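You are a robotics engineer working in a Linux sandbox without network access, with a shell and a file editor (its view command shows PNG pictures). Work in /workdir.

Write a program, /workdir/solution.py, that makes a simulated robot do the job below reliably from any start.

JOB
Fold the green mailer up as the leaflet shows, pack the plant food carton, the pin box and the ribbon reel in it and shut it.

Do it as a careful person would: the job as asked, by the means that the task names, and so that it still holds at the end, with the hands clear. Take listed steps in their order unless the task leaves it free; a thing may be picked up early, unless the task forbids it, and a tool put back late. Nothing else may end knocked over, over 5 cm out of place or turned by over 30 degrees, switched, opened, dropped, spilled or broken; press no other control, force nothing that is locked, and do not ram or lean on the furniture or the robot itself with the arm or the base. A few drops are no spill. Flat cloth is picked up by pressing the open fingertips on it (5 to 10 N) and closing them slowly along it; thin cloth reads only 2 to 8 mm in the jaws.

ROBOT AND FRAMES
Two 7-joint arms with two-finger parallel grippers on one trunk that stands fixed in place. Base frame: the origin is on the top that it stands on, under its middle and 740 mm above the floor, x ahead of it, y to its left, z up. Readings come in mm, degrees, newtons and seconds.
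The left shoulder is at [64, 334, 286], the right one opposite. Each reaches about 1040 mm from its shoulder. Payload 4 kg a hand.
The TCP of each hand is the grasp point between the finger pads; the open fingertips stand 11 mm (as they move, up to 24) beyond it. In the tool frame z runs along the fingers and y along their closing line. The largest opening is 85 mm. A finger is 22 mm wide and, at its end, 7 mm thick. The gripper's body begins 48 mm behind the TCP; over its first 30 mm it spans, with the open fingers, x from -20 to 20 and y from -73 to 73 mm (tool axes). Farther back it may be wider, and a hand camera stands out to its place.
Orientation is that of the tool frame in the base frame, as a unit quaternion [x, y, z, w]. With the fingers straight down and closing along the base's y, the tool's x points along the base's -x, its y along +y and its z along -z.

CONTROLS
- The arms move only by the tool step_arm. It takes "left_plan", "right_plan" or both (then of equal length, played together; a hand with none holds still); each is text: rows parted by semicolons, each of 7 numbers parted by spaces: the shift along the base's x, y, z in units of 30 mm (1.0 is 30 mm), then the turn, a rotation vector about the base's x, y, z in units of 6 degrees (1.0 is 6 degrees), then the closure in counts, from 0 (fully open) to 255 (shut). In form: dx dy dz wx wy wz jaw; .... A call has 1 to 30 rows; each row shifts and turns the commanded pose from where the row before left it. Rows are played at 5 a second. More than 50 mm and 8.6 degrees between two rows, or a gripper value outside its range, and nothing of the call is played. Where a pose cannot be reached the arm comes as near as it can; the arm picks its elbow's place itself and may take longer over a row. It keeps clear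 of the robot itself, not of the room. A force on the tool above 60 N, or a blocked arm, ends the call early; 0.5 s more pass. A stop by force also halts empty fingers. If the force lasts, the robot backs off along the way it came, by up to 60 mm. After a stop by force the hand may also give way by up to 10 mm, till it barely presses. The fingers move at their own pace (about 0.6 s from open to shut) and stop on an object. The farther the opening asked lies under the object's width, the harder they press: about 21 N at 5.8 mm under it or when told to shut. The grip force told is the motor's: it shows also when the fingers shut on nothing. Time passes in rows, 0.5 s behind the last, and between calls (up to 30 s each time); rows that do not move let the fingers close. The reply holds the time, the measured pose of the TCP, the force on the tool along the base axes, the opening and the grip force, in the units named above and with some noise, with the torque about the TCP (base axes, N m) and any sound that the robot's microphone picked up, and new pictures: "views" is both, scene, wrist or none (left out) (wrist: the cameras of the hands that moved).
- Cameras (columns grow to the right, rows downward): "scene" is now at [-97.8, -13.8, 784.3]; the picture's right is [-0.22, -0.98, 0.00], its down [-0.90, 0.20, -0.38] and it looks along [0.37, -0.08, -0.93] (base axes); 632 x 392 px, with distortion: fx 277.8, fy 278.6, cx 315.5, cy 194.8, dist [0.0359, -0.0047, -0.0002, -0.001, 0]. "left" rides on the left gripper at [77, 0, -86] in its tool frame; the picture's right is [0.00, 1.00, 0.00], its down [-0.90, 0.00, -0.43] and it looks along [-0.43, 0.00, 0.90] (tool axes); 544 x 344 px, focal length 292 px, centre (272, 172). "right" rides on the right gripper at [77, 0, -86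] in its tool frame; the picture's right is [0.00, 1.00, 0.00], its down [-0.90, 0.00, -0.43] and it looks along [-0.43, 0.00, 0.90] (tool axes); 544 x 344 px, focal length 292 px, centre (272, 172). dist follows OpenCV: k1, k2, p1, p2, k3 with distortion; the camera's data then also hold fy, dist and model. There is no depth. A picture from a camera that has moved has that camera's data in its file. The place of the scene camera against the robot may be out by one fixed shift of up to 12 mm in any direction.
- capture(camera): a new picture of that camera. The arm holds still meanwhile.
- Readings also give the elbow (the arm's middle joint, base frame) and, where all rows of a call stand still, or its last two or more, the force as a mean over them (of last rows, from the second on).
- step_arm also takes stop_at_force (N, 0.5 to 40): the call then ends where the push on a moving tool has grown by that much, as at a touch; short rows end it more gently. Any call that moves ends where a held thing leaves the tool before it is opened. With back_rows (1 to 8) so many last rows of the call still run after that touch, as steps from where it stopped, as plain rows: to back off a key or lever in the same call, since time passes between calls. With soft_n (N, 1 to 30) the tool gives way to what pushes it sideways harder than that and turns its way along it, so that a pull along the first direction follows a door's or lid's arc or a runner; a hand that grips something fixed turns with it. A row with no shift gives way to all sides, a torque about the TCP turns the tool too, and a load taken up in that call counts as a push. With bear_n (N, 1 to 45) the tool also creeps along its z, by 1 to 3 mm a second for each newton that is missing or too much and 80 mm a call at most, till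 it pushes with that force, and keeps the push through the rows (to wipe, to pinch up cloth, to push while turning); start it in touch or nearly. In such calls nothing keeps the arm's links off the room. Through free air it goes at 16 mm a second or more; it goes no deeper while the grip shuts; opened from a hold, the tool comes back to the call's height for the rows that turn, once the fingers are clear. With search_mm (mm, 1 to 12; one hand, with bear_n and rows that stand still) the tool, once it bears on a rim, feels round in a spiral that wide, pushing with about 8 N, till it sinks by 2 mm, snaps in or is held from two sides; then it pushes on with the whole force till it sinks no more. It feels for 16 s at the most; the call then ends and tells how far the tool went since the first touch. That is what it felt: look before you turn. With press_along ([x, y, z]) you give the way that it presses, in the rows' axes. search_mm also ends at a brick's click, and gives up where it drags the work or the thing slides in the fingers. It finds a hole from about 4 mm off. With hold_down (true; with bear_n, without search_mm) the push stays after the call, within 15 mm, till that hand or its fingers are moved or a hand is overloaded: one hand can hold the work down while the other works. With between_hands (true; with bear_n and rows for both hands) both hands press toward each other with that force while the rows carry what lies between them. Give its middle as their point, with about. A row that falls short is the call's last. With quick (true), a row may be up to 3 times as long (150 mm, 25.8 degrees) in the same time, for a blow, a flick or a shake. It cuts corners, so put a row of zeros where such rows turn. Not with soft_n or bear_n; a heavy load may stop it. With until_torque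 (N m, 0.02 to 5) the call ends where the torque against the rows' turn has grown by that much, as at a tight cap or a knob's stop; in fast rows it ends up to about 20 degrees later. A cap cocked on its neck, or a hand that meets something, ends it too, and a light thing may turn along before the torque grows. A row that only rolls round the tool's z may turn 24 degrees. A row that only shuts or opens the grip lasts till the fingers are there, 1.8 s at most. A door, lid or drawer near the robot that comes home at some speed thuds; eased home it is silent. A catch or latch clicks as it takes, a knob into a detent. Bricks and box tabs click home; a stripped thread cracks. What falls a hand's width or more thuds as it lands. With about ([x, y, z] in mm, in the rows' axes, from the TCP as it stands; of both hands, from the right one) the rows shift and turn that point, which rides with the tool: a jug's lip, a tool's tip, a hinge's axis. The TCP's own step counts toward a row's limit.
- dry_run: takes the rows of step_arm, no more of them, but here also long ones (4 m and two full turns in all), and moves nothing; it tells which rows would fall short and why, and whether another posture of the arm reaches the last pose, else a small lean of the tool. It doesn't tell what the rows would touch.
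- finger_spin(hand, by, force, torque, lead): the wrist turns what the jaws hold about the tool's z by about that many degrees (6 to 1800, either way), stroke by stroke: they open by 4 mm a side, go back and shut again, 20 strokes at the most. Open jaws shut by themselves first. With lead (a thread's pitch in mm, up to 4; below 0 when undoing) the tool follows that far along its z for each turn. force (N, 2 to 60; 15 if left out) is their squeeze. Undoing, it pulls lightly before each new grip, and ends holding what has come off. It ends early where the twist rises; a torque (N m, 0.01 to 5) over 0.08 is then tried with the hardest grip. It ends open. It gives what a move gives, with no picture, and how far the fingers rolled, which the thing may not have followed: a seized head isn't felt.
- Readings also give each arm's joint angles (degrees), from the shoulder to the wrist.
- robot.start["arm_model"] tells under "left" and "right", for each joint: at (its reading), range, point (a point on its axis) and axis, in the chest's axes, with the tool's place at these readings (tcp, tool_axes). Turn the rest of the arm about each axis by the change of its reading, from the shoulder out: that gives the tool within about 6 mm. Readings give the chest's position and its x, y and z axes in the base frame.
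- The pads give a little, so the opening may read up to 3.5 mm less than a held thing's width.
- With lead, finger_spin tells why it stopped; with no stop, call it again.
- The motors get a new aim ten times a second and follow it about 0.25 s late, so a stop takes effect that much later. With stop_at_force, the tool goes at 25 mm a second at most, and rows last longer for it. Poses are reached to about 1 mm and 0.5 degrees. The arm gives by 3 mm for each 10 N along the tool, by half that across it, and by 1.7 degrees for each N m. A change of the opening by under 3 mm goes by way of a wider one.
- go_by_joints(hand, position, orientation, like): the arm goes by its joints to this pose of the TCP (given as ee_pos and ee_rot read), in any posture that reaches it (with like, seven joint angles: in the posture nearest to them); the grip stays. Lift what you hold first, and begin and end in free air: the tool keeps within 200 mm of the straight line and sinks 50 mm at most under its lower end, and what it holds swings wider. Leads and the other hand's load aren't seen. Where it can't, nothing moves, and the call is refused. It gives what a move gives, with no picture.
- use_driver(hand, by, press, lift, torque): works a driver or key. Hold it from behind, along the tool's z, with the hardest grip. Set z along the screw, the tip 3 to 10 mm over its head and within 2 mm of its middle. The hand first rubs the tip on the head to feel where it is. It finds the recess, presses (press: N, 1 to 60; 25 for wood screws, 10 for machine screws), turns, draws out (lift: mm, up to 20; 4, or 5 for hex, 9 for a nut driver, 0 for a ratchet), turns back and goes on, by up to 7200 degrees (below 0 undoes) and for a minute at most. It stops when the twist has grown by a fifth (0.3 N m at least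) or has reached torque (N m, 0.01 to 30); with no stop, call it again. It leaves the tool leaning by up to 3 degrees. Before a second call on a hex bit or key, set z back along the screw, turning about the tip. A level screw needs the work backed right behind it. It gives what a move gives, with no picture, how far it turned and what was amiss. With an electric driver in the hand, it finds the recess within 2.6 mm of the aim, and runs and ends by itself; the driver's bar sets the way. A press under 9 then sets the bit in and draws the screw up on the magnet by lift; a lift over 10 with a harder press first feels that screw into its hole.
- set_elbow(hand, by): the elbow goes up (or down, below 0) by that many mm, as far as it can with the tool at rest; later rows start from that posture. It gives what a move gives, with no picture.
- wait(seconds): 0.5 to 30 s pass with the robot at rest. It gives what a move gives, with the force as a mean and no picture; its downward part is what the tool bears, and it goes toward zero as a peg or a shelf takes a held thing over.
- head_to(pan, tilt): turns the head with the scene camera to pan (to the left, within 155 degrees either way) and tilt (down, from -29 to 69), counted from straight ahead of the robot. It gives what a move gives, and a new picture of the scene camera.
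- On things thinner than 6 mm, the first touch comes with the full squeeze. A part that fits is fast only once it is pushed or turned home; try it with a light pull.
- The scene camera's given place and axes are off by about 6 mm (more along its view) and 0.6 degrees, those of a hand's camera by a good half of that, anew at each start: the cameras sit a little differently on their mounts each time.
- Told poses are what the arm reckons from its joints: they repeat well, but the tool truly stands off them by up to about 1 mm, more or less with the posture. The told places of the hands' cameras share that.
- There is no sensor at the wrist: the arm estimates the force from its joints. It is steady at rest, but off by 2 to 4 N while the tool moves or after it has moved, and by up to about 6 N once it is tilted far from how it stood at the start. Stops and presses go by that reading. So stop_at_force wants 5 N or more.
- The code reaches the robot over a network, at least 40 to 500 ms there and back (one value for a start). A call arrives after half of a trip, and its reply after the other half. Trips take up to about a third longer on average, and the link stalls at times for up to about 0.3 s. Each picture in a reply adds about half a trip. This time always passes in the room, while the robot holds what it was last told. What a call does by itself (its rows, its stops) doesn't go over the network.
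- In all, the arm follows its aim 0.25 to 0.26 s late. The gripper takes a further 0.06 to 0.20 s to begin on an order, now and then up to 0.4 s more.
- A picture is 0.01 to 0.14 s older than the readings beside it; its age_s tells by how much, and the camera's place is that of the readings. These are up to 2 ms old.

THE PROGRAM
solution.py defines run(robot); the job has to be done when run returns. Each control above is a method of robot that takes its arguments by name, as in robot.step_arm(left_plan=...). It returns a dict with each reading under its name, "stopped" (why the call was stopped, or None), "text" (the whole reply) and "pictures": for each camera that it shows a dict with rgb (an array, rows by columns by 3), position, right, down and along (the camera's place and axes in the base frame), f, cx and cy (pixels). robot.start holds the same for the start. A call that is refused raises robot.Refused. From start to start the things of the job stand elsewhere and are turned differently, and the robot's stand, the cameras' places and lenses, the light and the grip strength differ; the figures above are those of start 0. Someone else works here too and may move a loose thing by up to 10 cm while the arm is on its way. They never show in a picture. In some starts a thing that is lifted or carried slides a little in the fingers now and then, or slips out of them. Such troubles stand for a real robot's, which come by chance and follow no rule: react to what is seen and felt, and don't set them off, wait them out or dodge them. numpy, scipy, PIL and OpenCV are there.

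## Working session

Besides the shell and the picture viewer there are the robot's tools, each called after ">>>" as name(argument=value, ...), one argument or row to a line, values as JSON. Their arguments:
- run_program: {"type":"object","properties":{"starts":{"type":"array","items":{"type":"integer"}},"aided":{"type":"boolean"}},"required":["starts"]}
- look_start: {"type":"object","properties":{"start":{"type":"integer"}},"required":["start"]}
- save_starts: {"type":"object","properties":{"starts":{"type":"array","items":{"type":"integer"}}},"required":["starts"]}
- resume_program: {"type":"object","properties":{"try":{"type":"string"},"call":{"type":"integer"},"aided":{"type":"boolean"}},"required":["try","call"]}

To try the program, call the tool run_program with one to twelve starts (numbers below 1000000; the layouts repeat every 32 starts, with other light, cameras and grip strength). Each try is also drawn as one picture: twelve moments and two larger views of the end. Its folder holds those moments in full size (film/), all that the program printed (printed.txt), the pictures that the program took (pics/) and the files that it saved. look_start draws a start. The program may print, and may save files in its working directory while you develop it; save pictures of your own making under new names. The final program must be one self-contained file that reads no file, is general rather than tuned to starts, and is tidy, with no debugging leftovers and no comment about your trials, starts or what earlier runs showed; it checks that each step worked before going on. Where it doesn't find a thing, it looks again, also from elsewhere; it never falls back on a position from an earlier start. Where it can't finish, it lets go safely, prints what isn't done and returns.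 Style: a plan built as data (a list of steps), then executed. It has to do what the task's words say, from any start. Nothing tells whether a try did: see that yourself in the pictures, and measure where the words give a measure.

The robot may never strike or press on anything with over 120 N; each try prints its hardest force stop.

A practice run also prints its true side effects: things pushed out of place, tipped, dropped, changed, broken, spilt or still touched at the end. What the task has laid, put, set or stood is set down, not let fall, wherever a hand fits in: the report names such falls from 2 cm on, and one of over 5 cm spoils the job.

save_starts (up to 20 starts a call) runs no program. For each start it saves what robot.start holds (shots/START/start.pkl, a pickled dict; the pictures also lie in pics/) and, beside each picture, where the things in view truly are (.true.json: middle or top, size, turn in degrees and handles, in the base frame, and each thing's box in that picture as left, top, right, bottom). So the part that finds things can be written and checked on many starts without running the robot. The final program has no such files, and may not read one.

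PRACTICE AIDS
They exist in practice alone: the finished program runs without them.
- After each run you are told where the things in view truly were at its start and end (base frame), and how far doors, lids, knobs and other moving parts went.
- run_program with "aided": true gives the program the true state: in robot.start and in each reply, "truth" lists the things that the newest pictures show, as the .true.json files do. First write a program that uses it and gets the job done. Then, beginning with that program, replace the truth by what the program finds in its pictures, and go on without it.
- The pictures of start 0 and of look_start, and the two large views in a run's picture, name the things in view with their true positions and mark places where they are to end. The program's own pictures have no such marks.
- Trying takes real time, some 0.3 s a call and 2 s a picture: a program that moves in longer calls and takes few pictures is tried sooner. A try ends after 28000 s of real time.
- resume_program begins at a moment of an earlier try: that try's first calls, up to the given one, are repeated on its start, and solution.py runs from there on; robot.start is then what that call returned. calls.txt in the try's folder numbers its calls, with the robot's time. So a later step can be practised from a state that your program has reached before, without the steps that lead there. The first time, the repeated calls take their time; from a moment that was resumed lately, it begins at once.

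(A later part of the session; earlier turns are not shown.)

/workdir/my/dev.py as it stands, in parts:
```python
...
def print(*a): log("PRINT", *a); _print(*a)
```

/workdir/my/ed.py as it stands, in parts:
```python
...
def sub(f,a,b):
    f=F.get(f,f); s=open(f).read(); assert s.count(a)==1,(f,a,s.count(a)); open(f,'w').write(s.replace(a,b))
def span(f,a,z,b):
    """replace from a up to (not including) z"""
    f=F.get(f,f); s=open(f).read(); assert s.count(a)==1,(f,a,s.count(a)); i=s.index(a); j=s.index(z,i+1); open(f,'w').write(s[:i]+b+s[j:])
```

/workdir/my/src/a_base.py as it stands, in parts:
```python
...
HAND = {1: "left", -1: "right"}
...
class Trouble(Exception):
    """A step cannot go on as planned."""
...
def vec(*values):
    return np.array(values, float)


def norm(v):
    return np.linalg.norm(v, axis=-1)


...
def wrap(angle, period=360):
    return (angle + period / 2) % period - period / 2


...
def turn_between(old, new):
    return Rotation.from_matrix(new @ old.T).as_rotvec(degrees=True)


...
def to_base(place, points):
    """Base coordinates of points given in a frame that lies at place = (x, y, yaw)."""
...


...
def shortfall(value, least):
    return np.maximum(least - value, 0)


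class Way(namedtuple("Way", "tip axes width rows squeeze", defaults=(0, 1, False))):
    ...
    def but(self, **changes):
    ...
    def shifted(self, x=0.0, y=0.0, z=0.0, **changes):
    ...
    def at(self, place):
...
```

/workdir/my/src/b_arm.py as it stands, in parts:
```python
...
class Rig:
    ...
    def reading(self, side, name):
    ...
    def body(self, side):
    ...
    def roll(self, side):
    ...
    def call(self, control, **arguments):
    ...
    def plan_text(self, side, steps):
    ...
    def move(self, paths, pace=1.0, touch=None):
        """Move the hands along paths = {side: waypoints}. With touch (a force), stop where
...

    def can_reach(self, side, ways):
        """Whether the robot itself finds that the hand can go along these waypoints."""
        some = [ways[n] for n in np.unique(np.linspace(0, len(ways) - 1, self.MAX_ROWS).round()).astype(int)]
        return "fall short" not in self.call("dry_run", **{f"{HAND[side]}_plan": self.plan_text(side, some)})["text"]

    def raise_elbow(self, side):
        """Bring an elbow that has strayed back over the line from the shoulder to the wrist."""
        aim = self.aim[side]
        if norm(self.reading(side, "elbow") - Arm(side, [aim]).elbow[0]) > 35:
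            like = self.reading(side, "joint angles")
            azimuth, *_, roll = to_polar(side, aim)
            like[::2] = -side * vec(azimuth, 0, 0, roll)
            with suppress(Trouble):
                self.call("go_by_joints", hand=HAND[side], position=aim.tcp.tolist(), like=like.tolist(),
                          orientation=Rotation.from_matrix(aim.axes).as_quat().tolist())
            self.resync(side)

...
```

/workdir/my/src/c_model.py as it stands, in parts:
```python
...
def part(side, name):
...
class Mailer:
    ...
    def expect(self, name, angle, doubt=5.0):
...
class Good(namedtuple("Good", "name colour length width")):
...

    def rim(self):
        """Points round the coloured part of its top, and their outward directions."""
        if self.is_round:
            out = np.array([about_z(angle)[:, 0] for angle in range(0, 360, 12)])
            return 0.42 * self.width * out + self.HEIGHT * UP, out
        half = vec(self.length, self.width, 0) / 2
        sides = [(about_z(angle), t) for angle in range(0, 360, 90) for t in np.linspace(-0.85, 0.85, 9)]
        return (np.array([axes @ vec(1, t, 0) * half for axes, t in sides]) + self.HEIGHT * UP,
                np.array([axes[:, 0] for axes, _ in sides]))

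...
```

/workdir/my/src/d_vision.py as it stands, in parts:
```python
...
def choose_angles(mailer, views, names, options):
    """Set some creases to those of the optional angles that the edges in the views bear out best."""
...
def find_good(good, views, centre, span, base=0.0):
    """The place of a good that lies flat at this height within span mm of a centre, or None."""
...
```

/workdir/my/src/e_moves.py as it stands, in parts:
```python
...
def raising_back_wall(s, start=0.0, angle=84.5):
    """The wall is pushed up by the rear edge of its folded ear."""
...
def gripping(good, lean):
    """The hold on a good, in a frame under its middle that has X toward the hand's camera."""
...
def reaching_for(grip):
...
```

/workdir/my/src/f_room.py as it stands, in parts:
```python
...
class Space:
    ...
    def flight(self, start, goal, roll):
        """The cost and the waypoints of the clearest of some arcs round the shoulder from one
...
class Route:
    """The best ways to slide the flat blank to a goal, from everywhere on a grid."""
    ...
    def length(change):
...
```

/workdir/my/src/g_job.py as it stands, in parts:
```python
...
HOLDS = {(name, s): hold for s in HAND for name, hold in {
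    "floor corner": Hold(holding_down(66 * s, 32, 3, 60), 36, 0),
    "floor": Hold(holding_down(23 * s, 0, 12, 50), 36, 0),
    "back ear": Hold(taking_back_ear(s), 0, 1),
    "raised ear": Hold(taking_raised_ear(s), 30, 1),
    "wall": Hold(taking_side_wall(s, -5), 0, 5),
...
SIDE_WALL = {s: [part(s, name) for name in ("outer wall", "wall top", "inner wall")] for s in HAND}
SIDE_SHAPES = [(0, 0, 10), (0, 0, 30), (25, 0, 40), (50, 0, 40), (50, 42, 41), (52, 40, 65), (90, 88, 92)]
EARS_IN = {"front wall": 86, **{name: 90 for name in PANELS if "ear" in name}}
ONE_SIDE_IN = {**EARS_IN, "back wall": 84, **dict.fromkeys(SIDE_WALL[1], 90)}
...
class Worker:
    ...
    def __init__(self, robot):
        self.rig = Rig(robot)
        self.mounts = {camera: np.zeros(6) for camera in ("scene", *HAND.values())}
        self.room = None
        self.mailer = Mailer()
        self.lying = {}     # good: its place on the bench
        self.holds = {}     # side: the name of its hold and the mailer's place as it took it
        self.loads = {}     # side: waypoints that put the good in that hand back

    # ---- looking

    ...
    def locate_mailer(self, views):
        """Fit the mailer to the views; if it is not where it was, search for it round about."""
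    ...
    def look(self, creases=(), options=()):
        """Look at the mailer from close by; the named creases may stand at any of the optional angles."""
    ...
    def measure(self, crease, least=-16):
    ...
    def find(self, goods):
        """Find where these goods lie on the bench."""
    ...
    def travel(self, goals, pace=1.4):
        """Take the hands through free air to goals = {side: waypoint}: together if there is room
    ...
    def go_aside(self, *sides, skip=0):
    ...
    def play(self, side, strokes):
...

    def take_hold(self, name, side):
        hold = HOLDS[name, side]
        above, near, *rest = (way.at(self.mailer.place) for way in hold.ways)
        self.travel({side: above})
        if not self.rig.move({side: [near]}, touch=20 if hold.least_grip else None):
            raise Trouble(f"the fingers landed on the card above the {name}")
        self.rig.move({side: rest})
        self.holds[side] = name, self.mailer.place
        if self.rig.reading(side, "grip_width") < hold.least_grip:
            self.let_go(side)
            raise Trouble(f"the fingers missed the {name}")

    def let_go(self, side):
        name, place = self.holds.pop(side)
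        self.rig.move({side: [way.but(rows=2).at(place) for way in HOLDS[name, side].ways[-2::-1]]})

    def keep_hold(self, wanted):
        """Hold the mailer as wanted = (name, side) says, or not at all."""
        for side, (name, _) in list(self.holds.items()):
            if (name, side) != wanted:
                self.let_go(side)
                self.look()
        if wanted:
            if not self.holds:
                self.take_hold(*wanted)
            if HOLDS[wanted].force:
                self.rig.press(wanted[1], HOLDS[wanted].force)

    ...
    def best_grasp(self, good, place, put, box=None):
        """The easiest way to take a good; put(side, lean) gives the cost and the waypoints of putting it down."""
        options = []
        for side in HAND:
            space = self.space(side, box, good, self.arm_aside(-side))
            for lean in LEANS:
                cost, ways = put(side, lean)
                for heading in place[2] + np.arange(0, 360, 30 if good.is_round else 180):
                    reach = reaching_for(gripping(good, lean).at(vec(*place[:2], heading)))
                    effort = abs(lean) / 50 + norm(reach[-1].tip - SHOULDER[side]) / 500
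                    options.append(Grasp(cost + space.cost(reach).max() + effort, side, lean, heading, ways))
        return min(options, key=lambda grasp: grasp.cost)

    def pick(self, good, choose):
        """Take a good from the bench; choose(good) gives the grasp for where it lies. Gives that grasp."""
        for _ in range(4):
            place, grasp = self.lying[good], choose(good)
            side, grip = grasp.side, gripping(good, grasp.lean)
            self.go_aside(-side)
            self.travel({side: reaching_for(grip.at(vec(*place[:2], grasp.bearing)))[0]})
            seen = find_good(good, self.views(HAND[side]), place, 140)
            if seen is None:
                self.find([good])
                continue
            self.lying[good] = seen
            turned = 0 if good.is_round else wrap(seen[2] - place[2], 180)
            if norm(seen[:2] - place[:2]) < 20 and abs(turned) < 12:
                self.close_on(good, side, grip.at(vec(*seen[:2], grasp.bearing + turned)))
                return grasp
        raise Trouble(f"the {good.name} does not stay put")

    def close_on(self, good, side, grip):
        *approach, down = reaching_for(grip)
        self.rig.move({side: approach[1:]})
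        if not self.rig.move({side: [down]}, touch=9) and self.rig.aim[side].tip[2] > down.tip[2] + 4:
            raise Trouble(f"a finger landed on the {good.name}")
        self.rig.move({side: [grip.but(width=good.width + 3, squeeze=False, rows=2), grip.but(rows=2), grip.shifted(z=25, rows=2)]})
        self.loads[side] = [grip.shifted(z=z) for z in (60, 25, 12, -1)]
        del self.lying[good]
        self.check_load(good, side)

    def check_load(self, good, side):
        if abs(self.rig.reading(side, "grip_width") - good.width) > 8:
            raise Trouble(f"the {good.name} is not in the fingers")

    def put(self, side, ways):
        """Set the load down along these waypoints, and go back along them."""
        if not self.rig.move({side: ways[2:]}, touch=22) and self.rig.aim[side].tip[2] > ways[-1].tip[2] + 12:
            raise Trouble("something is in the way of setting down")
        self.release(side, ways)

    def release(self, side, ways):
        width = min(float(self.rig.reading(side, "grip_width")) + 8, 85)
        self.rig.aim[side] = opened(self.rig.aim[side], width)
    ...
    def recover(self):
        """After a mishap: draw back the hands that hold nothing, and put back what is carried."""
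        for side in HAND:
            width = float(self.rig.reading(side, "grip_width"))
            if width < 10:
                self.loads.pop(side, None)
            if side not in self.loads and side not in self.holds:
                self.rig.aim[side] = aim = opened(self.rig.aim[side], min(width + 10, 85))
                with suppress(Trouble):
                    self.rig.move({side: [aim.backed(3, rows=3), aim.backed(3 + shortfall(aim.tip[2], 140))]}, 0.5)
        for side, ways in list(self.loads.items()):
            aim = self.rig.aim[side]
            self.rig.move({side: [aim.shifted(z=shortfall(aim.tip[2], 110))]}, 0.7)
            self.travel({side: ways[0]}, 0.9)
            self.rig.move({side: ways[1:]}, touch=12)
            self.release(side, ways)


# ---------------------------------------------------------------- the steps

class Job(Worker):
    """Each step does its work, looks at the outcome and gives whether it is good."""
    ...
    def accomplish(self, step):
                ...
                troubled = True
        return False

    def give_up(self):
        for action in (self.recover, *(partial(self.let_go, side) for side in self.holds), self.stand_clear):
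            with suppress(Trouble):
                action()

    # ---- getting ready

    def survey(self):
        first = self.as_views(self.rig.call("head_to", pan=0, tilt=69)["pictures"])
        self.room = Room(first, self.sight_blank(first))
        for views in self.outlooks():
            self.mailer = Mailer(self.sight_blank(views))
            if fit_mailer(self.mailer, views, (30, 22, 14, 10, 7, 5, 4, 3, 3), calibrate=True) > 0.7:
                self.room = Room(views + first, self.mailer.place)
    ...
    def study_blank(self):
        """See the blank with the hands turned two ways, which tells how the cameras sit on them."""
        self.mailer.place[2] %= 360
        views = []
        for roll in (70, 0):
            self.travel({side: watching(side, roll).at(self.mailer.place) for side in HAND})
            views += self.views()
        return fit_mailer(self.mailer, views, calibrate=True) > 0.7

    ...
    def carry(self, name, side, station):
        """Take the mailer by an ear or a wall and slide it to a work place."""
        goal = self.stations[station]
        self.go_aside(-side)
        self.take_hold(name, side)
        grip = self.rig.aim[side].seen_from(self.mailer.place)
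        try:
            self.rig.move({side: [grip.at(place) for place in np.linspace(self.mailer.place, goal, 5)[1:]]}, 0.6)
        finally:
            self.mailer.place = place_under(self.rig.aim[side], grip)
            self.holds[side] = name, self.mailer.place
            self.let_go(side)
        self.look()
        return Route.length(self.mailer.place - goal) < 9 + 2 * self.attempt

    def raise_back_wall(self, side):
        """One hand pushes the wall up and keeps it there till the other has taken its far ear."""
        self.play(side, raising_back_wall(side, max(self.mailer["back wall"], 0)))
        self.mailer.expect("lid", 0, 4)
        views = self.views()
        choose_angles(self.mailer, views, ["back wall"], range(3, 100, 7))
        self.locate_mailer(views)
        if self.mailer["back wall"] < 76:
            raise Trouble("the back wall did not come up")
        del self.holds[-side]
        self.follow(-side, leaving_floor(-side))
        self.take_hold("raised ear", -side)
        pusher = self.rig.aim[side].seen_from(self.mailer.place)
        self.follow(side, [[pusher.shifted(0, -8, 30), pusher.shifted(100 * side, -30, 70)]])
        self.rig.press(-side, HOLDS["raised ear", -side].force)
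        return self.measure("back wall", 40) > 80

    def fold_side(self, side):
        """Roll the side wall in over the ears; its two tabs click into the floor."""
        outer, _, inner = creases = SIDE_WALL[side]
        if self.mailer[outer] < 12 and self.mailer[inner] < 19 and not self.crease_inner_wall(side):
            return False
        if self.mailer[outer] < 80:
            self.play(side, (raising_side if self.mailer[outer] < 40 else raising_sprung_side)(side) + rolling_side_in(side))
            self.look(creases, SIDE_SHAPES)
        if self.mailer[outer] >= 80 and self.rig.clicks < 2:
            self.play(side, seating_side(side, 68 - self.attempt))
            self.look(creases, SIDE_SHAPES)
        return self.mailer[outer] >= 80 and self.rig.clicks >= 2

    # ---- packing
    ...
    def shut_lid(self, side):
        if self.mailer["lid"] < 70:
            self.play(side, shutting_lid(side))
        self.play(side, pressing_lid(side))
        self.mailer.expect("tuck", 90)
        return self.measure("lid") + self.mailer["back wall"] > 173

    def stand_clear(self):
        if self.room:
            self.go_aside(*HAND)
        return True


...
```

```bash
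cd /workdir && sed -n 296,324p my/src/g_job.py; cat my/dev.py 2>/dev/null | head -120; ls my
```

```text
    def __init__(self, robot):
        super().__init__(robot)
        self.stations = {}      # name: place
        self.route = None
        self.busy = None        # a plan of how far each spot lies from where the work is done
        self.stack = 3.0        # the height of what is packed
        self.attempt = 0

    def accomplish(self, step):
        self.rig.clicks, troubled = 0, False
        for self.attempt in range(self.TRIES):
            try:
                if troubled:
                    self.recover()
                    if self.stations:
                        self.look()
                    troubled = False
                self.keep_hold(step.hold)
                if step.action(self, *step.arguments):
                    return True
            except Trouble as trouble:
                print(f"{step.title}: {trouble}")
                troubled = True
        return False

    def give_up(self):
        for action in (self.recover, *(partial(self.let_go, side) for side in self.holds), self.stand_clear):
            with suppress(Trouble):
                action()


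# ================================================================ development wrapper
import base64, pickle, time, traceback, zlib
LOG = open("log.txt", "w")
D = {"n": 0, "T": {}, "P": {}, "job": None, "looks": [], "states": {}}
def log(*a): _print(*a, file=LOG, flush=True)
def f3(v): return "(" + ",".join(str(int(round(x))) for x in v) + ")"
def my_name(n):
    n = n.replace("green mailer ", "").replace("lid wing", "wing").replace("tuck flap", "tuck")
    return n.replace("left", "@").replace("right", "left").replace("@", "right")
def short(n): return "".join(w[0] for w in n.split()).upper()
def true_mailer():
    if "green mailer" not in D["T"]: return None
    t = D["T"]["green mailer"]
    return Mailer((*t["centre"][:2], t["yaw"]), {my_name(n): x["now"] for n, x in D["T"].items() if "now" in x})
def changes(reply):
    o = ""
    for t in reply.get("truth") or []:
        n = t["name"]; D["T"][n] = t
        if "now" in t: k, v = short(my_name(n)), vec(t["now"])
        elif "centre" in t: k, v = "@" + n.split()[0][:3], vec(*t["centre"], t.get("yaw", 0), t.get("tilt", 0))
        else: continue
        if np.abs(v - D["P"].get(k, 0)).max() > 1.9: o += f" {k}={f3(v)[1:-1]}"; D["P"][k] = v
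    return o
_call = Rig.call
def call(self, control, **kw):
    reply = _call(self, control, **kw); D["n"] += 1; job = D["job"]; o = changes(reply)
    if control == "dry_run": log(D["n"], "DRY", reply.get("text", "")[:300].replace("\n", " ")); return reply
    D.setdefault("arm", []).append((D["n"], {k: v for k, v in reply.items() if k not in ("pictures", "truth", "text")}))
    if "fold_side" in [f.name for f in traceback.extract_stack()] and (t := true_mailer()) and control != "capture":
        k = -next(iter(job.holds), 0); a, b, c = np.cumsum([t[n] for n in SIDE_WALL[k]])
        if c > 250: o = f" [{a:.1f} {b - a:.1f} {c - b:.1f} tabX {93.2 + 69 * cosd(a) + 7 * cosd(b) + 68 * cosd(c):.1f} z {1.5 + 69 * sind(a) + 7 * sind(b) + 68 * sind(c):.1f}]"
    if control != "capture":
        tag = "/".join(f.name for f in traceback.extract_stack()[:-2] if f.name not in ("play", "follow", "move", "<module>", "accomplish", "run", "main", "wrapped"))[-34:]
        s = f"{D['n']} t{reply['clock']:.0f} {tag}"
        for side, h in HAND.items():
            F = self.reading(side, "wrist_force") @ about_z(job.mailer.place[2]); m = self.measured(side).seen_from(job.mailer.place)
            if h + "_plan" in kw: s += f" | {h[0]} {f3(m.tip)} F{f3(F)} w{m.width:.0f}"
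            elif norm(F) > 7: s += f" | ({h[0]} F{f3(F)})"
        ex = {k: v for k, v in reply.items() if k not in self.robot.start and v and k not in ("truth", "pictures") and not any(w in k for w in ("allow a turn", "mean force", "so far", "stopped"))}
        log(s, ">", o, (reply["stopped"] or "")[:200], str(ex)[:300] if ex else "")
    elif o: log(D["n"], "see", o)
    return reply
Rig.call = call
_fit = fit_mailer
def fit_mailer(mailer, views, *a, **k):
    before = (mailer.place.copy(), mailer.angles.copy(), mailer.doubt.copy()); share = _fit(mailer, views, *a, **k); t = true_mailer()
    D["looks"].append(dict(n=D["n"], before=before, true=t and (t.place, t.angles), views=[(v.camera, v.n, v.mount.copy(), v.arms) for v in views]))
    e = np.round([*(mailer.place - t.place)[:2], wrap(mailer.place[2] - t.place[2])], 1).tolist() if t else ""
    log(f"  FIT {share:.2f} {f3(mailer.place)} err{e}", " ".join(f"{short(n)}={mailer[n]:.0f}" + (f"/{t[n]:.0f}" if t else "") for n in PANELS if (abs(mailer[n] - t[n]) > 2.5 if t else abs(mailer[n] - D["P"].get(n, 0)) > 2.5)))
    D["P"].update({n: mailer[n] for n in PANELS if abs(mailer[n] - D["P"].get(n, 0)) > 2.5})
    if TRUTH and t and not k.get("calibrate"):
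        mailer.place, mailer.angles = t.place.copy(), t.angles.copy(); return 1.0
    return share
_as_views = Worker.as_views
def as_views(self, pictures):
    views = _as_views(self, pictures)
    for i, v in enumerate(views): v.n = D["n"] - len(views) + 1 + i
    return views
Worker.as_views = as_views
_tr = Worker.close_on
def close_on(self, good, side, grip):
    log("  GRASP", good.name, HAND[side], f3(grip.tip), f3(to_polar(side, grip))); return _tr(self, good, side, grip)
Worker.close_on = close_on
_find = find_good
def find_good(good, views, *a):
    p = _find(good, views, *a); t = D["T"].get(good.name)
    log("  GOOD", good.name, None if p is None else f3(p), t and f3([*t["centre"][:2], t["yaw"]]))
    return p
find_good = find_good
def state(job):
    return dict(n=D["n"], aim={s: tuple(w) for s, w in job.rig.aim.items()}, mounts=job.mounts, mailer=job.mailer.__dict__,
                lying={g.name: p for g, p in job.lying.items()}, holds=job.holds, stack=job.stack, T=D["T"])
def run(robot):
    job = D["job"] = Job(robot); first = 0; changes(robot.start)
    if RES:
        first, s, c = pickle.loads(zlib.decompress(base64.b85decode(RES[min(RES, key=lambda t: abs(t - robot.start["clock"]))])))
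        D["n"], D["T"] = s["n"], s["T"]; job.rig.aim = {k: Way(*w) for k, w in s["aim"].items()}; job.mailer.__dict__ = s["mailer"]
        job.mounts, job.holds, job.stack = s["mounts"], s["holds"], s["stack"]; job.lying = {g: s["lying"][g.name] for g in GOODS if g.name in s["lying"]}
        job.room = Room.__new__(Room); job.room.__dict__, job.stations, job.busy = c; job.route = Route(job.room, job.stations["middle"])
    try:
        for n, step in list(enumerate(PLAN))[first:int(LAST) + first * (LAST[0] == "+")]:
            D["states"][n] = pickle.dumps(state(job)); log(f"== {n} {step.title} (call {D['n']}, cpu {time.process_time():.0f})")
            if not job.accomplish(step):
                log("FAILED", n, step.title); job.give_up(); print("Not done:", step.title); return
        D["states"][n + 1] = pickle.dumps(state(job)); log("END", n + 1, D["n"], {k: np.round(v, 1).tolist() for k, v in job.mounts.items()})
    except Exception:
        log("CRASH", traceback.format_exc()); raise
    finally:
        pickle.dump(dict(arm=D.get("arm"), states=D["states"], looks=D["looks"], common=job.room and (job.room.__dict__, job.stations, job.busy)), open("state.pkl", "wb"))
_print = print
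def print(*a): log("PRINT", *a); _print(*a)
a.png
ang.py
b.png
build.py
chk.sh
col.py
d1.py
dev.py
e1.py
e2.py
e3.py
ed.py
fake.py
geom.py
last.sh
lay.py
lg.sh
lib0.py
load.py
mk.sh
ops0.py
ortho.py
sheet.py
sim.py
src
t1.py
t2.py
t3.py
t4.py
t5.py
t6.py
t7.py
tab.py
x1.py
x2.py
```

```bash
cd /workdir && cat my/ed.py my/build.py my/sim.py my/lg.sh; cat runs/044_start4/printed.txt | tail -20; ls runs/044_start4
```

```text
F={k:'/workdir/my/src/'+v+'.py' for k,v in dict(a='a_base',b='b_arm',c='c_model',d='d_vision',e='e_moves',f='f_room',g='g_job').items()}
F['dev']='/workdir/my/dev.py'; F['sim']='/workdir/my/sim.py'
def sub(f,a,b):
    f=F.get(f,f); s=open(f).read(); assert s.count(a)==1,(f,a,s.count(a)); open(f,'w').write(s.replace(a,b))
def span(f,a,z,b):
    """replace from a up to (not including) z"""
    f=F.get(f,f); s=open(f).read(); assert s.count(a)==1,(f,a,s.count(a)); i=s.index(a); j=s.index(z,i+1); open(f,'w').write(s[:i]+b+s[j:])
"""build.py final | dev|truth [LAST|+n] [run:step ...] [x=file]"""
import sys,glob,pickle,zlib,base64
src=''.join(open(f).read() for f in sorted(glob.glob('/workdir/my/src/*.py')))
if sys.argv[1] in('dev','truth'):
    last=sys.argv[2] if len(sys.argv)>2 else '99'; res={}; extra=''
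    for a in sys.argv[3:]:
        if a.startswith('x='): extra+=open('/workdir/'+a[2:]).read(); continue
        r,k=a.split(':'); d=pickle.load(open(f'/workdir/runs/{r}/state.pkl','rb')); s=pickle.loads(d['states'][int(k)])
        t=[float(l.split()[1]) for l in open(f'/workdir/runs/{r}/calls.txt') if l.split()[0]==str(s['n'])][0]
        res[t]=base64.b85encode(zlib.compress(pickle.dumps((int(k),s,d['common'])))).decode(); print('resume',r,'at call',s['n'],'t',t)
    src+=f'\nTRUTH={sys.argv[1]=="truth"}\nLAST={last!r}\nRES={res!r}\n'+open('/workdir/my/dev.py').read()+extra
open('/workdir/solution.py','w').write(src); print(len(src.splitlines()),'lines')
"""offline stand-in with drawn pictures: sim.py [-v] starts..."""
import sys,glob,json,os,pickle,time
os.makedirs('/tmp/sim',exist_ok=True); os.chdir('/tmp/sim')
exec(''.join(open(f).read() for f in sorted(glob.glob('/workdir/my/src/*.py')))+'\nTRUTH=True\nLAST="99"\nRES=None\n'+open('/workdir/my/dev.py').read())
COL={YELLOW:(215,175,40),PURPLE:(130,60,160),PINK:(235,120,160)}
CAM=np.array([[0,1,0],[-0.9026,0,-0.4305],[-0.4305,0,0.9026]])
def RESULT(step):
    f=step.action.__name__; s=step.arguments[0] if step.arguments else 0
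    if s not in (1,-1): return {}
    return {'fold_front_wall':{'front wall':85},'fold_front_ear':{part(s,'front ear'):92},'crease_inner_wall':{part(s,'inner wall'):27},'fold_back_ear':{part(s,'back ear'):90},
      'raise_back_wall':{'back wall':86},'fold_side':dict.fromkeys(SIDE_WALL[s],90),'fold_wing':{part(s,'wing'):96},'fold_tuck':{'tuck':41},'shut_lid':{'lid':94,'tuck':85}}.get(f,{})
class Fake:
    class Refused(Exception): pass
    def __init__(s,st):
        s.start=pickle.load(open(f'/workdir/shots/{st}/start.pkl','rb')); s.s=dict(s.start); T={}
        for c in ['scene','left','right']:
            for t in json.load(open(f'/workdir/shots/{st}/pics/000_{c}.true.json'))['things']:
                if 'yaw' in t and 'centre' in t: T[t['name']]=vec(*t['centre'][:2],t['yaw'])
        if st==11: T['ribbon reel']=vec(149,-580,0)
        if st==17: T['plant food carton']=vec(250,480,20)
        s.m=Mailer(T['green mailer']); s.g={g:[T[g.name],0.] for g in GOODS}; rig=Rig(s); s.w=dict(rig.aim); s.held={}; s.worst={}; s.pinch=None
        V=[View(c,s.start['pictures'][c],np.zeros(6),np.vstack([rig.body(1),rig.body(-1)])) for c in('scene','left','right')]; s.room=Room(V,s.m.place)
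        s.scene=pickle.load(open('/workdir/runs/041_start29/survey.pkl','rb'))['pictures']['scene']; s.roll={k:-k*rig.reading(k,'joint angles')[6] for k in HAND}; s.clicks=0
    def truth(s):
        return [dict(name='green mailer',centre=[*s.m.place[:2],2],yaw=wrap(s.m.place[2]))]+[dict(name=g.name,centre=[*p[:2],z+8],yaw=p[2]) for g,(p,z) in s.g.items()]+[dict(name=my_name(n),now=s.m[n]) for n in PANELS]
    def capture(s,camera):
        if camera=='scene': p=dict(s.scene)
        else:
            w=s.w[1 if camera=='left' else -1]; r,d,a=CAM@w.axes.T; p=dict(s.start['pictures'][camera],position=w.tcp+w.axes@vec(77,0,-86),right=r,down=d,along=a)
        v=View(camera,p,np.zeros(6),None); im=np.full((p['rgb'].shape[0]*3,p['rgb'].shape[1]*3,3),70,np.uint8)
        def hull(P,c):
            q=v.project(P); q=q[q[:,0]>-999]
            if len(q)>2: cv2.fillConvexPoly(im,cv2.convexHull(np.rint(q*3+1).astype(np.int32)),c)
        hull(GROUND[s.room.within>0],(200,178,138)); L,n=ndimage.label(s.room.clear<0)
        for k in range(n): hull(GROUND[L==k+1],(225,225,220))
        R,S=s.m.frames()
        for i,pn in enumerate(PANELS.values()):
            o=np.array(pn.outline,float); o=np.linspace(o,np.roll(o,1,0),6).reshape(-1,2); hull(np.vstack([np.c_[o,np.full(len(o),z)] for z in(0,3)])@R[i].T+S[i],(75,140,85))
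        for g,(pl,z) in sorted(s.g.items(),key=lambda x:x[1][1]):
            P=to_base(pl,g.rim()[0] if g.is_round else np.array([(a*g.length/2,b*g.width/2,c) for a in(1,-1) for b in(1,-1) for c in(0,16)]))+UP*z; c=P.mean(0)+UP*8
            if range_to_card((R,S),v.eye,c[None])[0]>norm(c-v.eye)-2: hull(P,COL[g.colour])
        return dict(stopped=None,truth=s.truth(),pictures={camera:dict(p,rgb=cv2.resize(im,None,fx=1/3,fy=1/3,interpolation=cv2.INTER_AREA))})
    def head_to(s,pan,tilt): return {**s.s,**s.capture('scene')}
    def step_arm(s,left_plan=None,right_plan=None,stop_at_force=None):
        job=D['job']; P={k:np.array([r.split() for r in t.split(';')],float) for k,t in((1,left_plan),(-1,right_plan)) if t}; stack=[f.name for f in traceback.extract_stack()]
        W={k:[] for k in HAND}; width={k:s.s[HAND[k]+'_grip_width'] for k in HAND}
        for i in range(len(next(iter(P.values())))):
            old=dict(s.w)
            for k,rows in P.items():
                r=rows[i]; assert norm(r[:3])*30<50 and norm(r[3:6])*6<8.6; A=turn(r[3:6]*6)@s.w[k].axes; tcp=s.w[k].tcp+r[:3]*30; w=(255-r[6])/3
                for g,(pl,z) in s.g.items():
                    if w==0 and width[k]>g.width and norm(tcp-vec(*pl[:2],z+22))<18: s.held[k]=(g,Way(tcp+A[:,2]*finger_overhang(g.width)-UP*z,A).seen_from(pl))
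                if k in s.held and w>0: del s.held[k]
                if k in s.held: w=s.held[k][0].width
                s.w[k]=Way(tcp+A[:,2]*finger_overhang(w),A,w,1,k in s.held); width[k]=w
                if k in s.held: g,loc=s.held[k]; s.g[g]=[place_under(s.w[k],loc),s.w[k].tip[2]-loc.tip[2]]
                if 'carry' in stack and not {'take_hold','let_go','travel'}&set(stack): s.m.place=place_under(s.w[k],old[k].seen_from(s.m.place))
            if 'drag' in stack and all(w.tip[2]<5 for w in[*old.values(),*s.w.values()]):
                a,b=[(w[1].tip+w[-1].tip)/2 for w in(old,s.w)]; d=0.55*wrap(np.diff([bearing(*(w[1].tip-w[-1].tip)[1::-1]) for w in(old,s.w)])[0])
                s.m.place=vec(*(a+0.8*(b-a)+about_z(d)@(vec(*s.m.place[:2],0)-a))[:2],s.m.place[2]+d)
            for k in HAND: W[k].append(s.w[k])
            s.s['clock']+=max(0.2,max(norm(r[i,:3])*30/25 for r in P.values())) if stop_at_force else 0.2
        s.s['clock']+=0.9
        for k,h in HAND.items():
            w=s.w[k]
            for x in W[k]: s.roll[k]+=wrap(to_polar(k,x)[5]-s.roll[k])
            s.s.update({h+'_ee_pos':w.tcp,h+'_ee_rot':Rotation.from_matrix(w.axes).as_quat(),h+'_grip_width':max(w.width,6*('take_hold' in stack)),h+'_elbow':Arm(k,[w]).elbow[0],h+'_joint angles':[0]*6+[-k*s.roll[k]]})
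        c={'gap':-gap(Arm(1,W[1]).balls(),Arm(-1,W[-1]).balls()).min()}
        for k in P:
            st=Arm(k,W[k]).strain(); c['strain']=max(c.get('strain',0),st.max()); c['room']=max(c.get('room',0),(Space(s.room,k).cost(W[k])-st).max()-8)
            if 'travel' in stack: card=s.m.surface(); c['card']=max(c.get('card',0),-gap(Arm(k,W[k]).balls(),np.c_[card,np.zeros(len(card))]).min())
        for n,x in c.items():
            if x>2: key=f'{s.n}{n}'+'T'*('travel' in stack); s.worst[key]=max(s.worst.get(key,0),round(x)); log('   !',key,round(x))
        heard=None
        if 'follow' in stack and s.todo is not None:
            for n,a in s.todo.items(): s.m.expect(n,a)
            s.todo=None; heard='click, click'
        return dict(s.s,stopped=None,truth=s.truth(),heard=heard)
Rig.press=lambda *a:None
Rig.can_reach=lambda *a:True
_acc=Job.accomplish
def wrapped(job,step):
    f=job.rig.robot; f.n=PLAN.index(step); f.todo=RESULT(step); return _acc(job,step)
Job.accomplish=wrapped
if __name__=='__main__':
    for st in map(int,sys.argv[1:]):
        LOG=open(f'log{st}.txt','w'); D.update(n=0,T={},P={},looks=[],states={}); f=Fake(st); t0=time.time()
        try: run(f)
        except Exception: traceback.print_exc()
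        _print(st,'step',f.n,'calls',D['n'],'t',round(f.s['clock']),'cpu',round(time.time()-t0),'parks',open(f'log{st}.txt').read().count('clear_bench/park |'),f.worst,flush=True)
# lg.sh run_start from to
sed -n "/^== $2 /,/^== $3 /p" /workdir/runs/$1/log.txt | sed -E 's/^([0-9]+ t[0-9]+) [^ ]*\/([a-z_]+\/[a-z_]+) /\1 \2 /; s/_run_code\///; s/ > +$//' | cut -c1-${4:-210}
make room on the bench: stopped in row 20 (left hand): the held thing left the tool; the commanded pose is now the measured one
make room on the bench: a pose was out of reach
make room on the bench: a pose was out of reach
make room on the bench: a pose was out of reach
Not done: make room on the bench
calls.txt
film
film.png
log.txt
pics
printed.txt
solution.py
state.pkl
```

```bash
cd /workdir && cat > /tmp/edit1.py <<'EOF'
import sys; sys.path.insert(0,'/workdir/my')
from ed import *
sub('g','''        self.loads = {}     # side: waypoints that put the good in that hand back
''','''        self.loads = {}     # side: waypoints that put the good in that hand back
        self.refused = []   # (good, side, lean) of the grasps that the arm could not make
''')
span('g','    def take_hold(self, name, side):','    def let_go(self, side):','''    def take_hold(self, name, side):
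        hold = HOLDS[name, side]
        above, near, *rest = (way.at(self.mailer.place) for way in hold.ways)
        self.travel({side: above})
        if not self.rig.move({side: [near]}, touch=20):
            raise Trouble(f"the fingers landed on the card above the {name}")
        self.rig.move({side: rest})
        self.holds[side] = name, self.mailer.place
        if self.rig.reading(side, "grip_width") < hold.least_grip:
            self.let_go(side)
            raise Trouble(f"the fingers missed the {name}")

''')
sub('g','''        for side, (name, _) in list(self.holds.items()):
            if (name, side) != wanted:
''','''        for side, (name, place) in list(self.holds.items()):
            tip = HOLDS[name, side].ways[-1].tip
            if (name, side) != wanted or norm(to_base(place, tip) - to_base(self.mailer.place, tip)) > 12:
''')
sub('g','''                cost, ways = put(side, lean)
''','''                cost, ways = put(side, lean)
                cost += sum(20 / (1 + abs(lean - other) / 8) for *which, other in self.refused if which == [good, side])
''')
span('g','    def pick(self, good, choose):','    def check_load(self, good, side):','''    def pick(self, good, choose):
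        """Take a good from the bench; choose(good) gives the grasp for where it lies. Gives that grasp."""
        for _ in range(6):
            grasp = choose(good)
            grip = self.close_in(good, grasp)
            if grip:
                self.close_on(good, grasp.side, grip)
                return grasp
        raise Trouble(f"the hand could not get at the {good.name}")

    def close_in(self, good, grasp):
        """Bring the open hand down to a good, looking at it from above and again from close by.
        Gives the grip, or None if the good has gone elsewhere or the arm cannot make this grasp."""
        side, place, hold = grasp.side, self.lying[good], gripping(good, grasp.lean)
        grip = hold.at(vec(*place[:2], grasp.bearing))
        self.go_aside(-side)
        if not self.can_carry(side, grip, grasp.put):
            self.refused.append((good, side, grasp.lean))
            return None
        self.travel({side: reaching_for(grip)[0]})
        seen = find_good(good, self.views(HAND[side]), place, 140)
        if seen is None:
            return self.find([good])
        self.lying[good] = seen
        if good.has_moved(place, seen, 20):
            return None
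        grip = hold.at(vec(*seen[:2], grasp.bearing + good.turn_between(place, seen)))
        above, *lower, _ = reaching_for(grip)
        self.rig.move({side: lower})
        near = find_good(good, self.views(HAND[side]), seen, 140)
        if near is not None and not good.has_moved(seen, near, 7):
            return grip
        self.lying[good] = seen if near is None else near
        self.rig.move({side: [above]})
        return None

    def can_carry(self, side, grip, put):
        """Whether the robot itself finds the whole way to a grip and on to setting down within reach."""
        space, reach = self.space(side, other_arm=self.rig.body(-side)), reaching_for(grip)
        there = space.flight(self.rig.aim[side], reach[0], self.rig.roll(side))[1]
        onward = space.flight(grip.shifted(z=25), put[0], 0.0)[1]
        return self.rig.can_reach(side, [there, reach, onward, put])

    def close_on(self, good, side, grip):
        down = reaching_for(grip)[-1]
        if not self.rig.move({side: [down]}, touch=9) and self.rig.aim[side].tip[2] > down.tip[2] + 4:
            raise Trouble(f"a finger landed on the {good.name}")
        around = grip.but(width=good.width + 3, squeeze=False, rows=2)
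        self.rig.move({side: [around, grip.but(rows=2), grip.shifted(z=25, rows=2)]})
        self.loads[side] = [grip.shifted(z=z) for z in (60, 25, 12, -1)]
        del self.lying[good]
        self.check_load(good, side)

''')
span('g','''        for side, ways in list(self.loads.items()):
            aim = self.rig.aim[side]''','''

# ---------------------------------------------------------------- the steps''','''        for side in list(self.loads):
            self.put_back(side)

    def put_back(self, side):
        """Set a load down where it came from, or failing that, straight below the hand."""
        aim, ways = self.rig.aim[side], self.loads[side]
        try:
            self.rig.move({side: [aim.shifted(z=shortfall(aim.tip[2], 110))]}, 0.7)
            self.travel({side: ways[0]}, 0.9)
        except Trouble:
            aim = self.rig.aim[side]
            ways = [aim, aim.shifted(z=-aim.tip[2])]
        self.rig.move({side: ways[1:]}, touch=12)
        self.release(side, ways)
''')
sub('g','''        self.stations = {}      # name: place
''','''        self.stations = {}      # name: place
        self.station = None     # the name of the one at which the mailer should be
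''')
span('g','    def accomplish(self, step):','    # ---- getting ready','''    def accomplish(self, step):
        self.rig.clicks, troubled = 0, False
        for self.attempt in range(self.TRIES):
            try:
                if troubled:
                    self.recover()
                    if self.station:
                        self.look()
                    troubled = False
                if self.station:
                    self.bring_back()
                self.keep_hold(step.hold)
                if step.action(self, *step.arguments):
                    return True
            except Trouble as trouble:
                print(f"{step.title}: {trouble}")
                troubled = True
        return False

    def bring_back(self):
        """Return a mailer that has strayed from its work place, if it has something to take it by."""
        mailer = self.mailer
        if Route.length(mailer.place - self.stations[self.station]) < 35:
            return
        for name, is_there in (("wall", mailer[SIDE_WALL[1][-1]] > 80 and mailer["lid"] < 20),
                               ("back ear", mailer[part(1, "back ear")] > 75 and mailer["back wall"] < 15)):
            if is_there:
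                self.keep_hold(None)
                self.carry(name, 1, self.station)

    def give_up(self):
        for action in (self.recover, self.recover, *(partial(self.let_go, side) for side in self.holds), self.stand_clear):
            with suppress(Trouble):
                action()

''')
sub('g','''            self.go_aside(*HAND)
        return True
''','''            self.go_aside(*(side for side in HAND if side not in self.loads))
        return True
''')
sub('g','''        self.mailer.place[2] %= 360
        views = []
''','''        self.station = "middle"
        self.mailer.place[2] %= 360
        views = []
''')
sub('g','''        goal = self.stations[station]
        self.go_aside(-side)
''','''        self.station, goal = station, self.stations[station]
        self.go_aside(-side)
''')
span('g','        self.play(side, raising_back_wall(side, max(self.mailer["back wall"], 0)))','        del self.holds[-side]','''        self.play(side, raising_back_wall(side, max(self.measure("back wall", 0), 0) if self.attempt else 0))
        self.mailer.expect("lid", 0, 4)
        views = self.views()
        choose_angles(self.mailer, views, ["back wall"], (0, 15, 30, 45, 84))
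        self.locate_mailer(views)
        if self.mailer["back wall"] < 60:
            raise Trouble("the back wall did not come up")
''')
sub('g','''        return self.mailer[outer] >= 80 and self.rig.clicks >= 2
''','''        if self.mailer[outer] < 80 or self.rig.clicks < 2:
            return False
        for name, angle in LOCKED_SIDE.items():
            self.mailer.expect(part(side, name), angle, 0.5)
        return True
''')
sub('g','''EARS_IN = {''','''LOCKED_SIDE = {"front ear": 90, "back ear": 90, "outer wall": 89.7, "wall top": 83, "inner wall": 96}
EARS_IN = {''')
span('g','''        self.mailer.expect("tuck", 90)''','    def stand_clear','''        self.mailer.expect("tuck", 90)
        is_down = self.measure("lid") + self.mailer["back wall"] > 173
        self.look(["tuck"], (30, 42, 54, 66, 90))
        return is_down and self.mailer["tuck"] > 78

''')
span('b','    def can_reach(self, side, ways):','    def raise_elbow','''    def can_reach(self, side, strokes):
        """Whether the robot itself finds that the hand can go along these strokes."""
        most = self.MAX_ROWS // len(strokes)
        some = [ways[n] for ways in strokes for n in np.unique(np.linspace(0, len(ways) - 1, most).astype(int))]
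        return "fall short" not in self.call("dry_run", **{f"{HAND[side]}_plan": self.plan_text(side, some)})["text"]

''')
sub('c','''    def rim(self):''','''    def turn_between(self, old, new):
        return 0.0 if self.is_round else wrap(new[2] - old[2], 180)

    def has_moved(self, old, new, leeway):
        return norm(new[:2] - old[:2]) > leeway or abs(self.turn_between(old, new)) > 12

    def rim(self):''')
EOF
python3 /tmp/edit1.py && export OMP_NUM_THREADS=1 && (python3 my/sim.py 0 4 9 19 21 23 > /tmp/s1.txt 2>&1 & python3 my/sim.py 26 29 17 6 3 11 > /tmp/s2.txt 2>&1; wait; cat /tmp/s1.txt /tmp/s2.txt)
```

```text
0 step 23 calls 328 t 584 cpu 19 parks 2 {'0strainT': 4}
4 step 23 calls 339 t 604 cpu 19 parks 2 {}
9 step 23 calls 323 t 548 cpu 17 parks 2 {'17strainT': 16, '17cardT': 9, '17strain': 2}
19 step 23 calls 325 t 569 cpu 17 parks 2 {}
21 step 23 calls 329 t 591 cpu 24 parks 1 {'2strainT': 24, '2strain': 22, '6strain': 7, '7strain': 2, '7room': 3}
23 step 23 calls 334 t 601 cpu 29 parks 2 {'1room': 19, '1roomT': 17}
26 step 23 calls 347 t 628 cpu 23 parks 2 {'3room': 4, '7strain': 20, '11strain': 15, '13room': 11}
29 step 23 calls 342 t 613 cpu 22 parks 2 {'6strain': 4}
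17 step 23 calls 338 t 605 cpu 21 parks 2 {}
6 step 23 calls 349 t 625 cpu 23 parks 3 {}
3 step 23 calls 329 t 580 cpu 18 parks 2 {'0strainT': 2}
11 step 23 calls 325 t 594 cpu 19 parks 1 {}
```

```bash
cd /workdir && python3 my/build.py dev 99
```

```text
2024 lines
```

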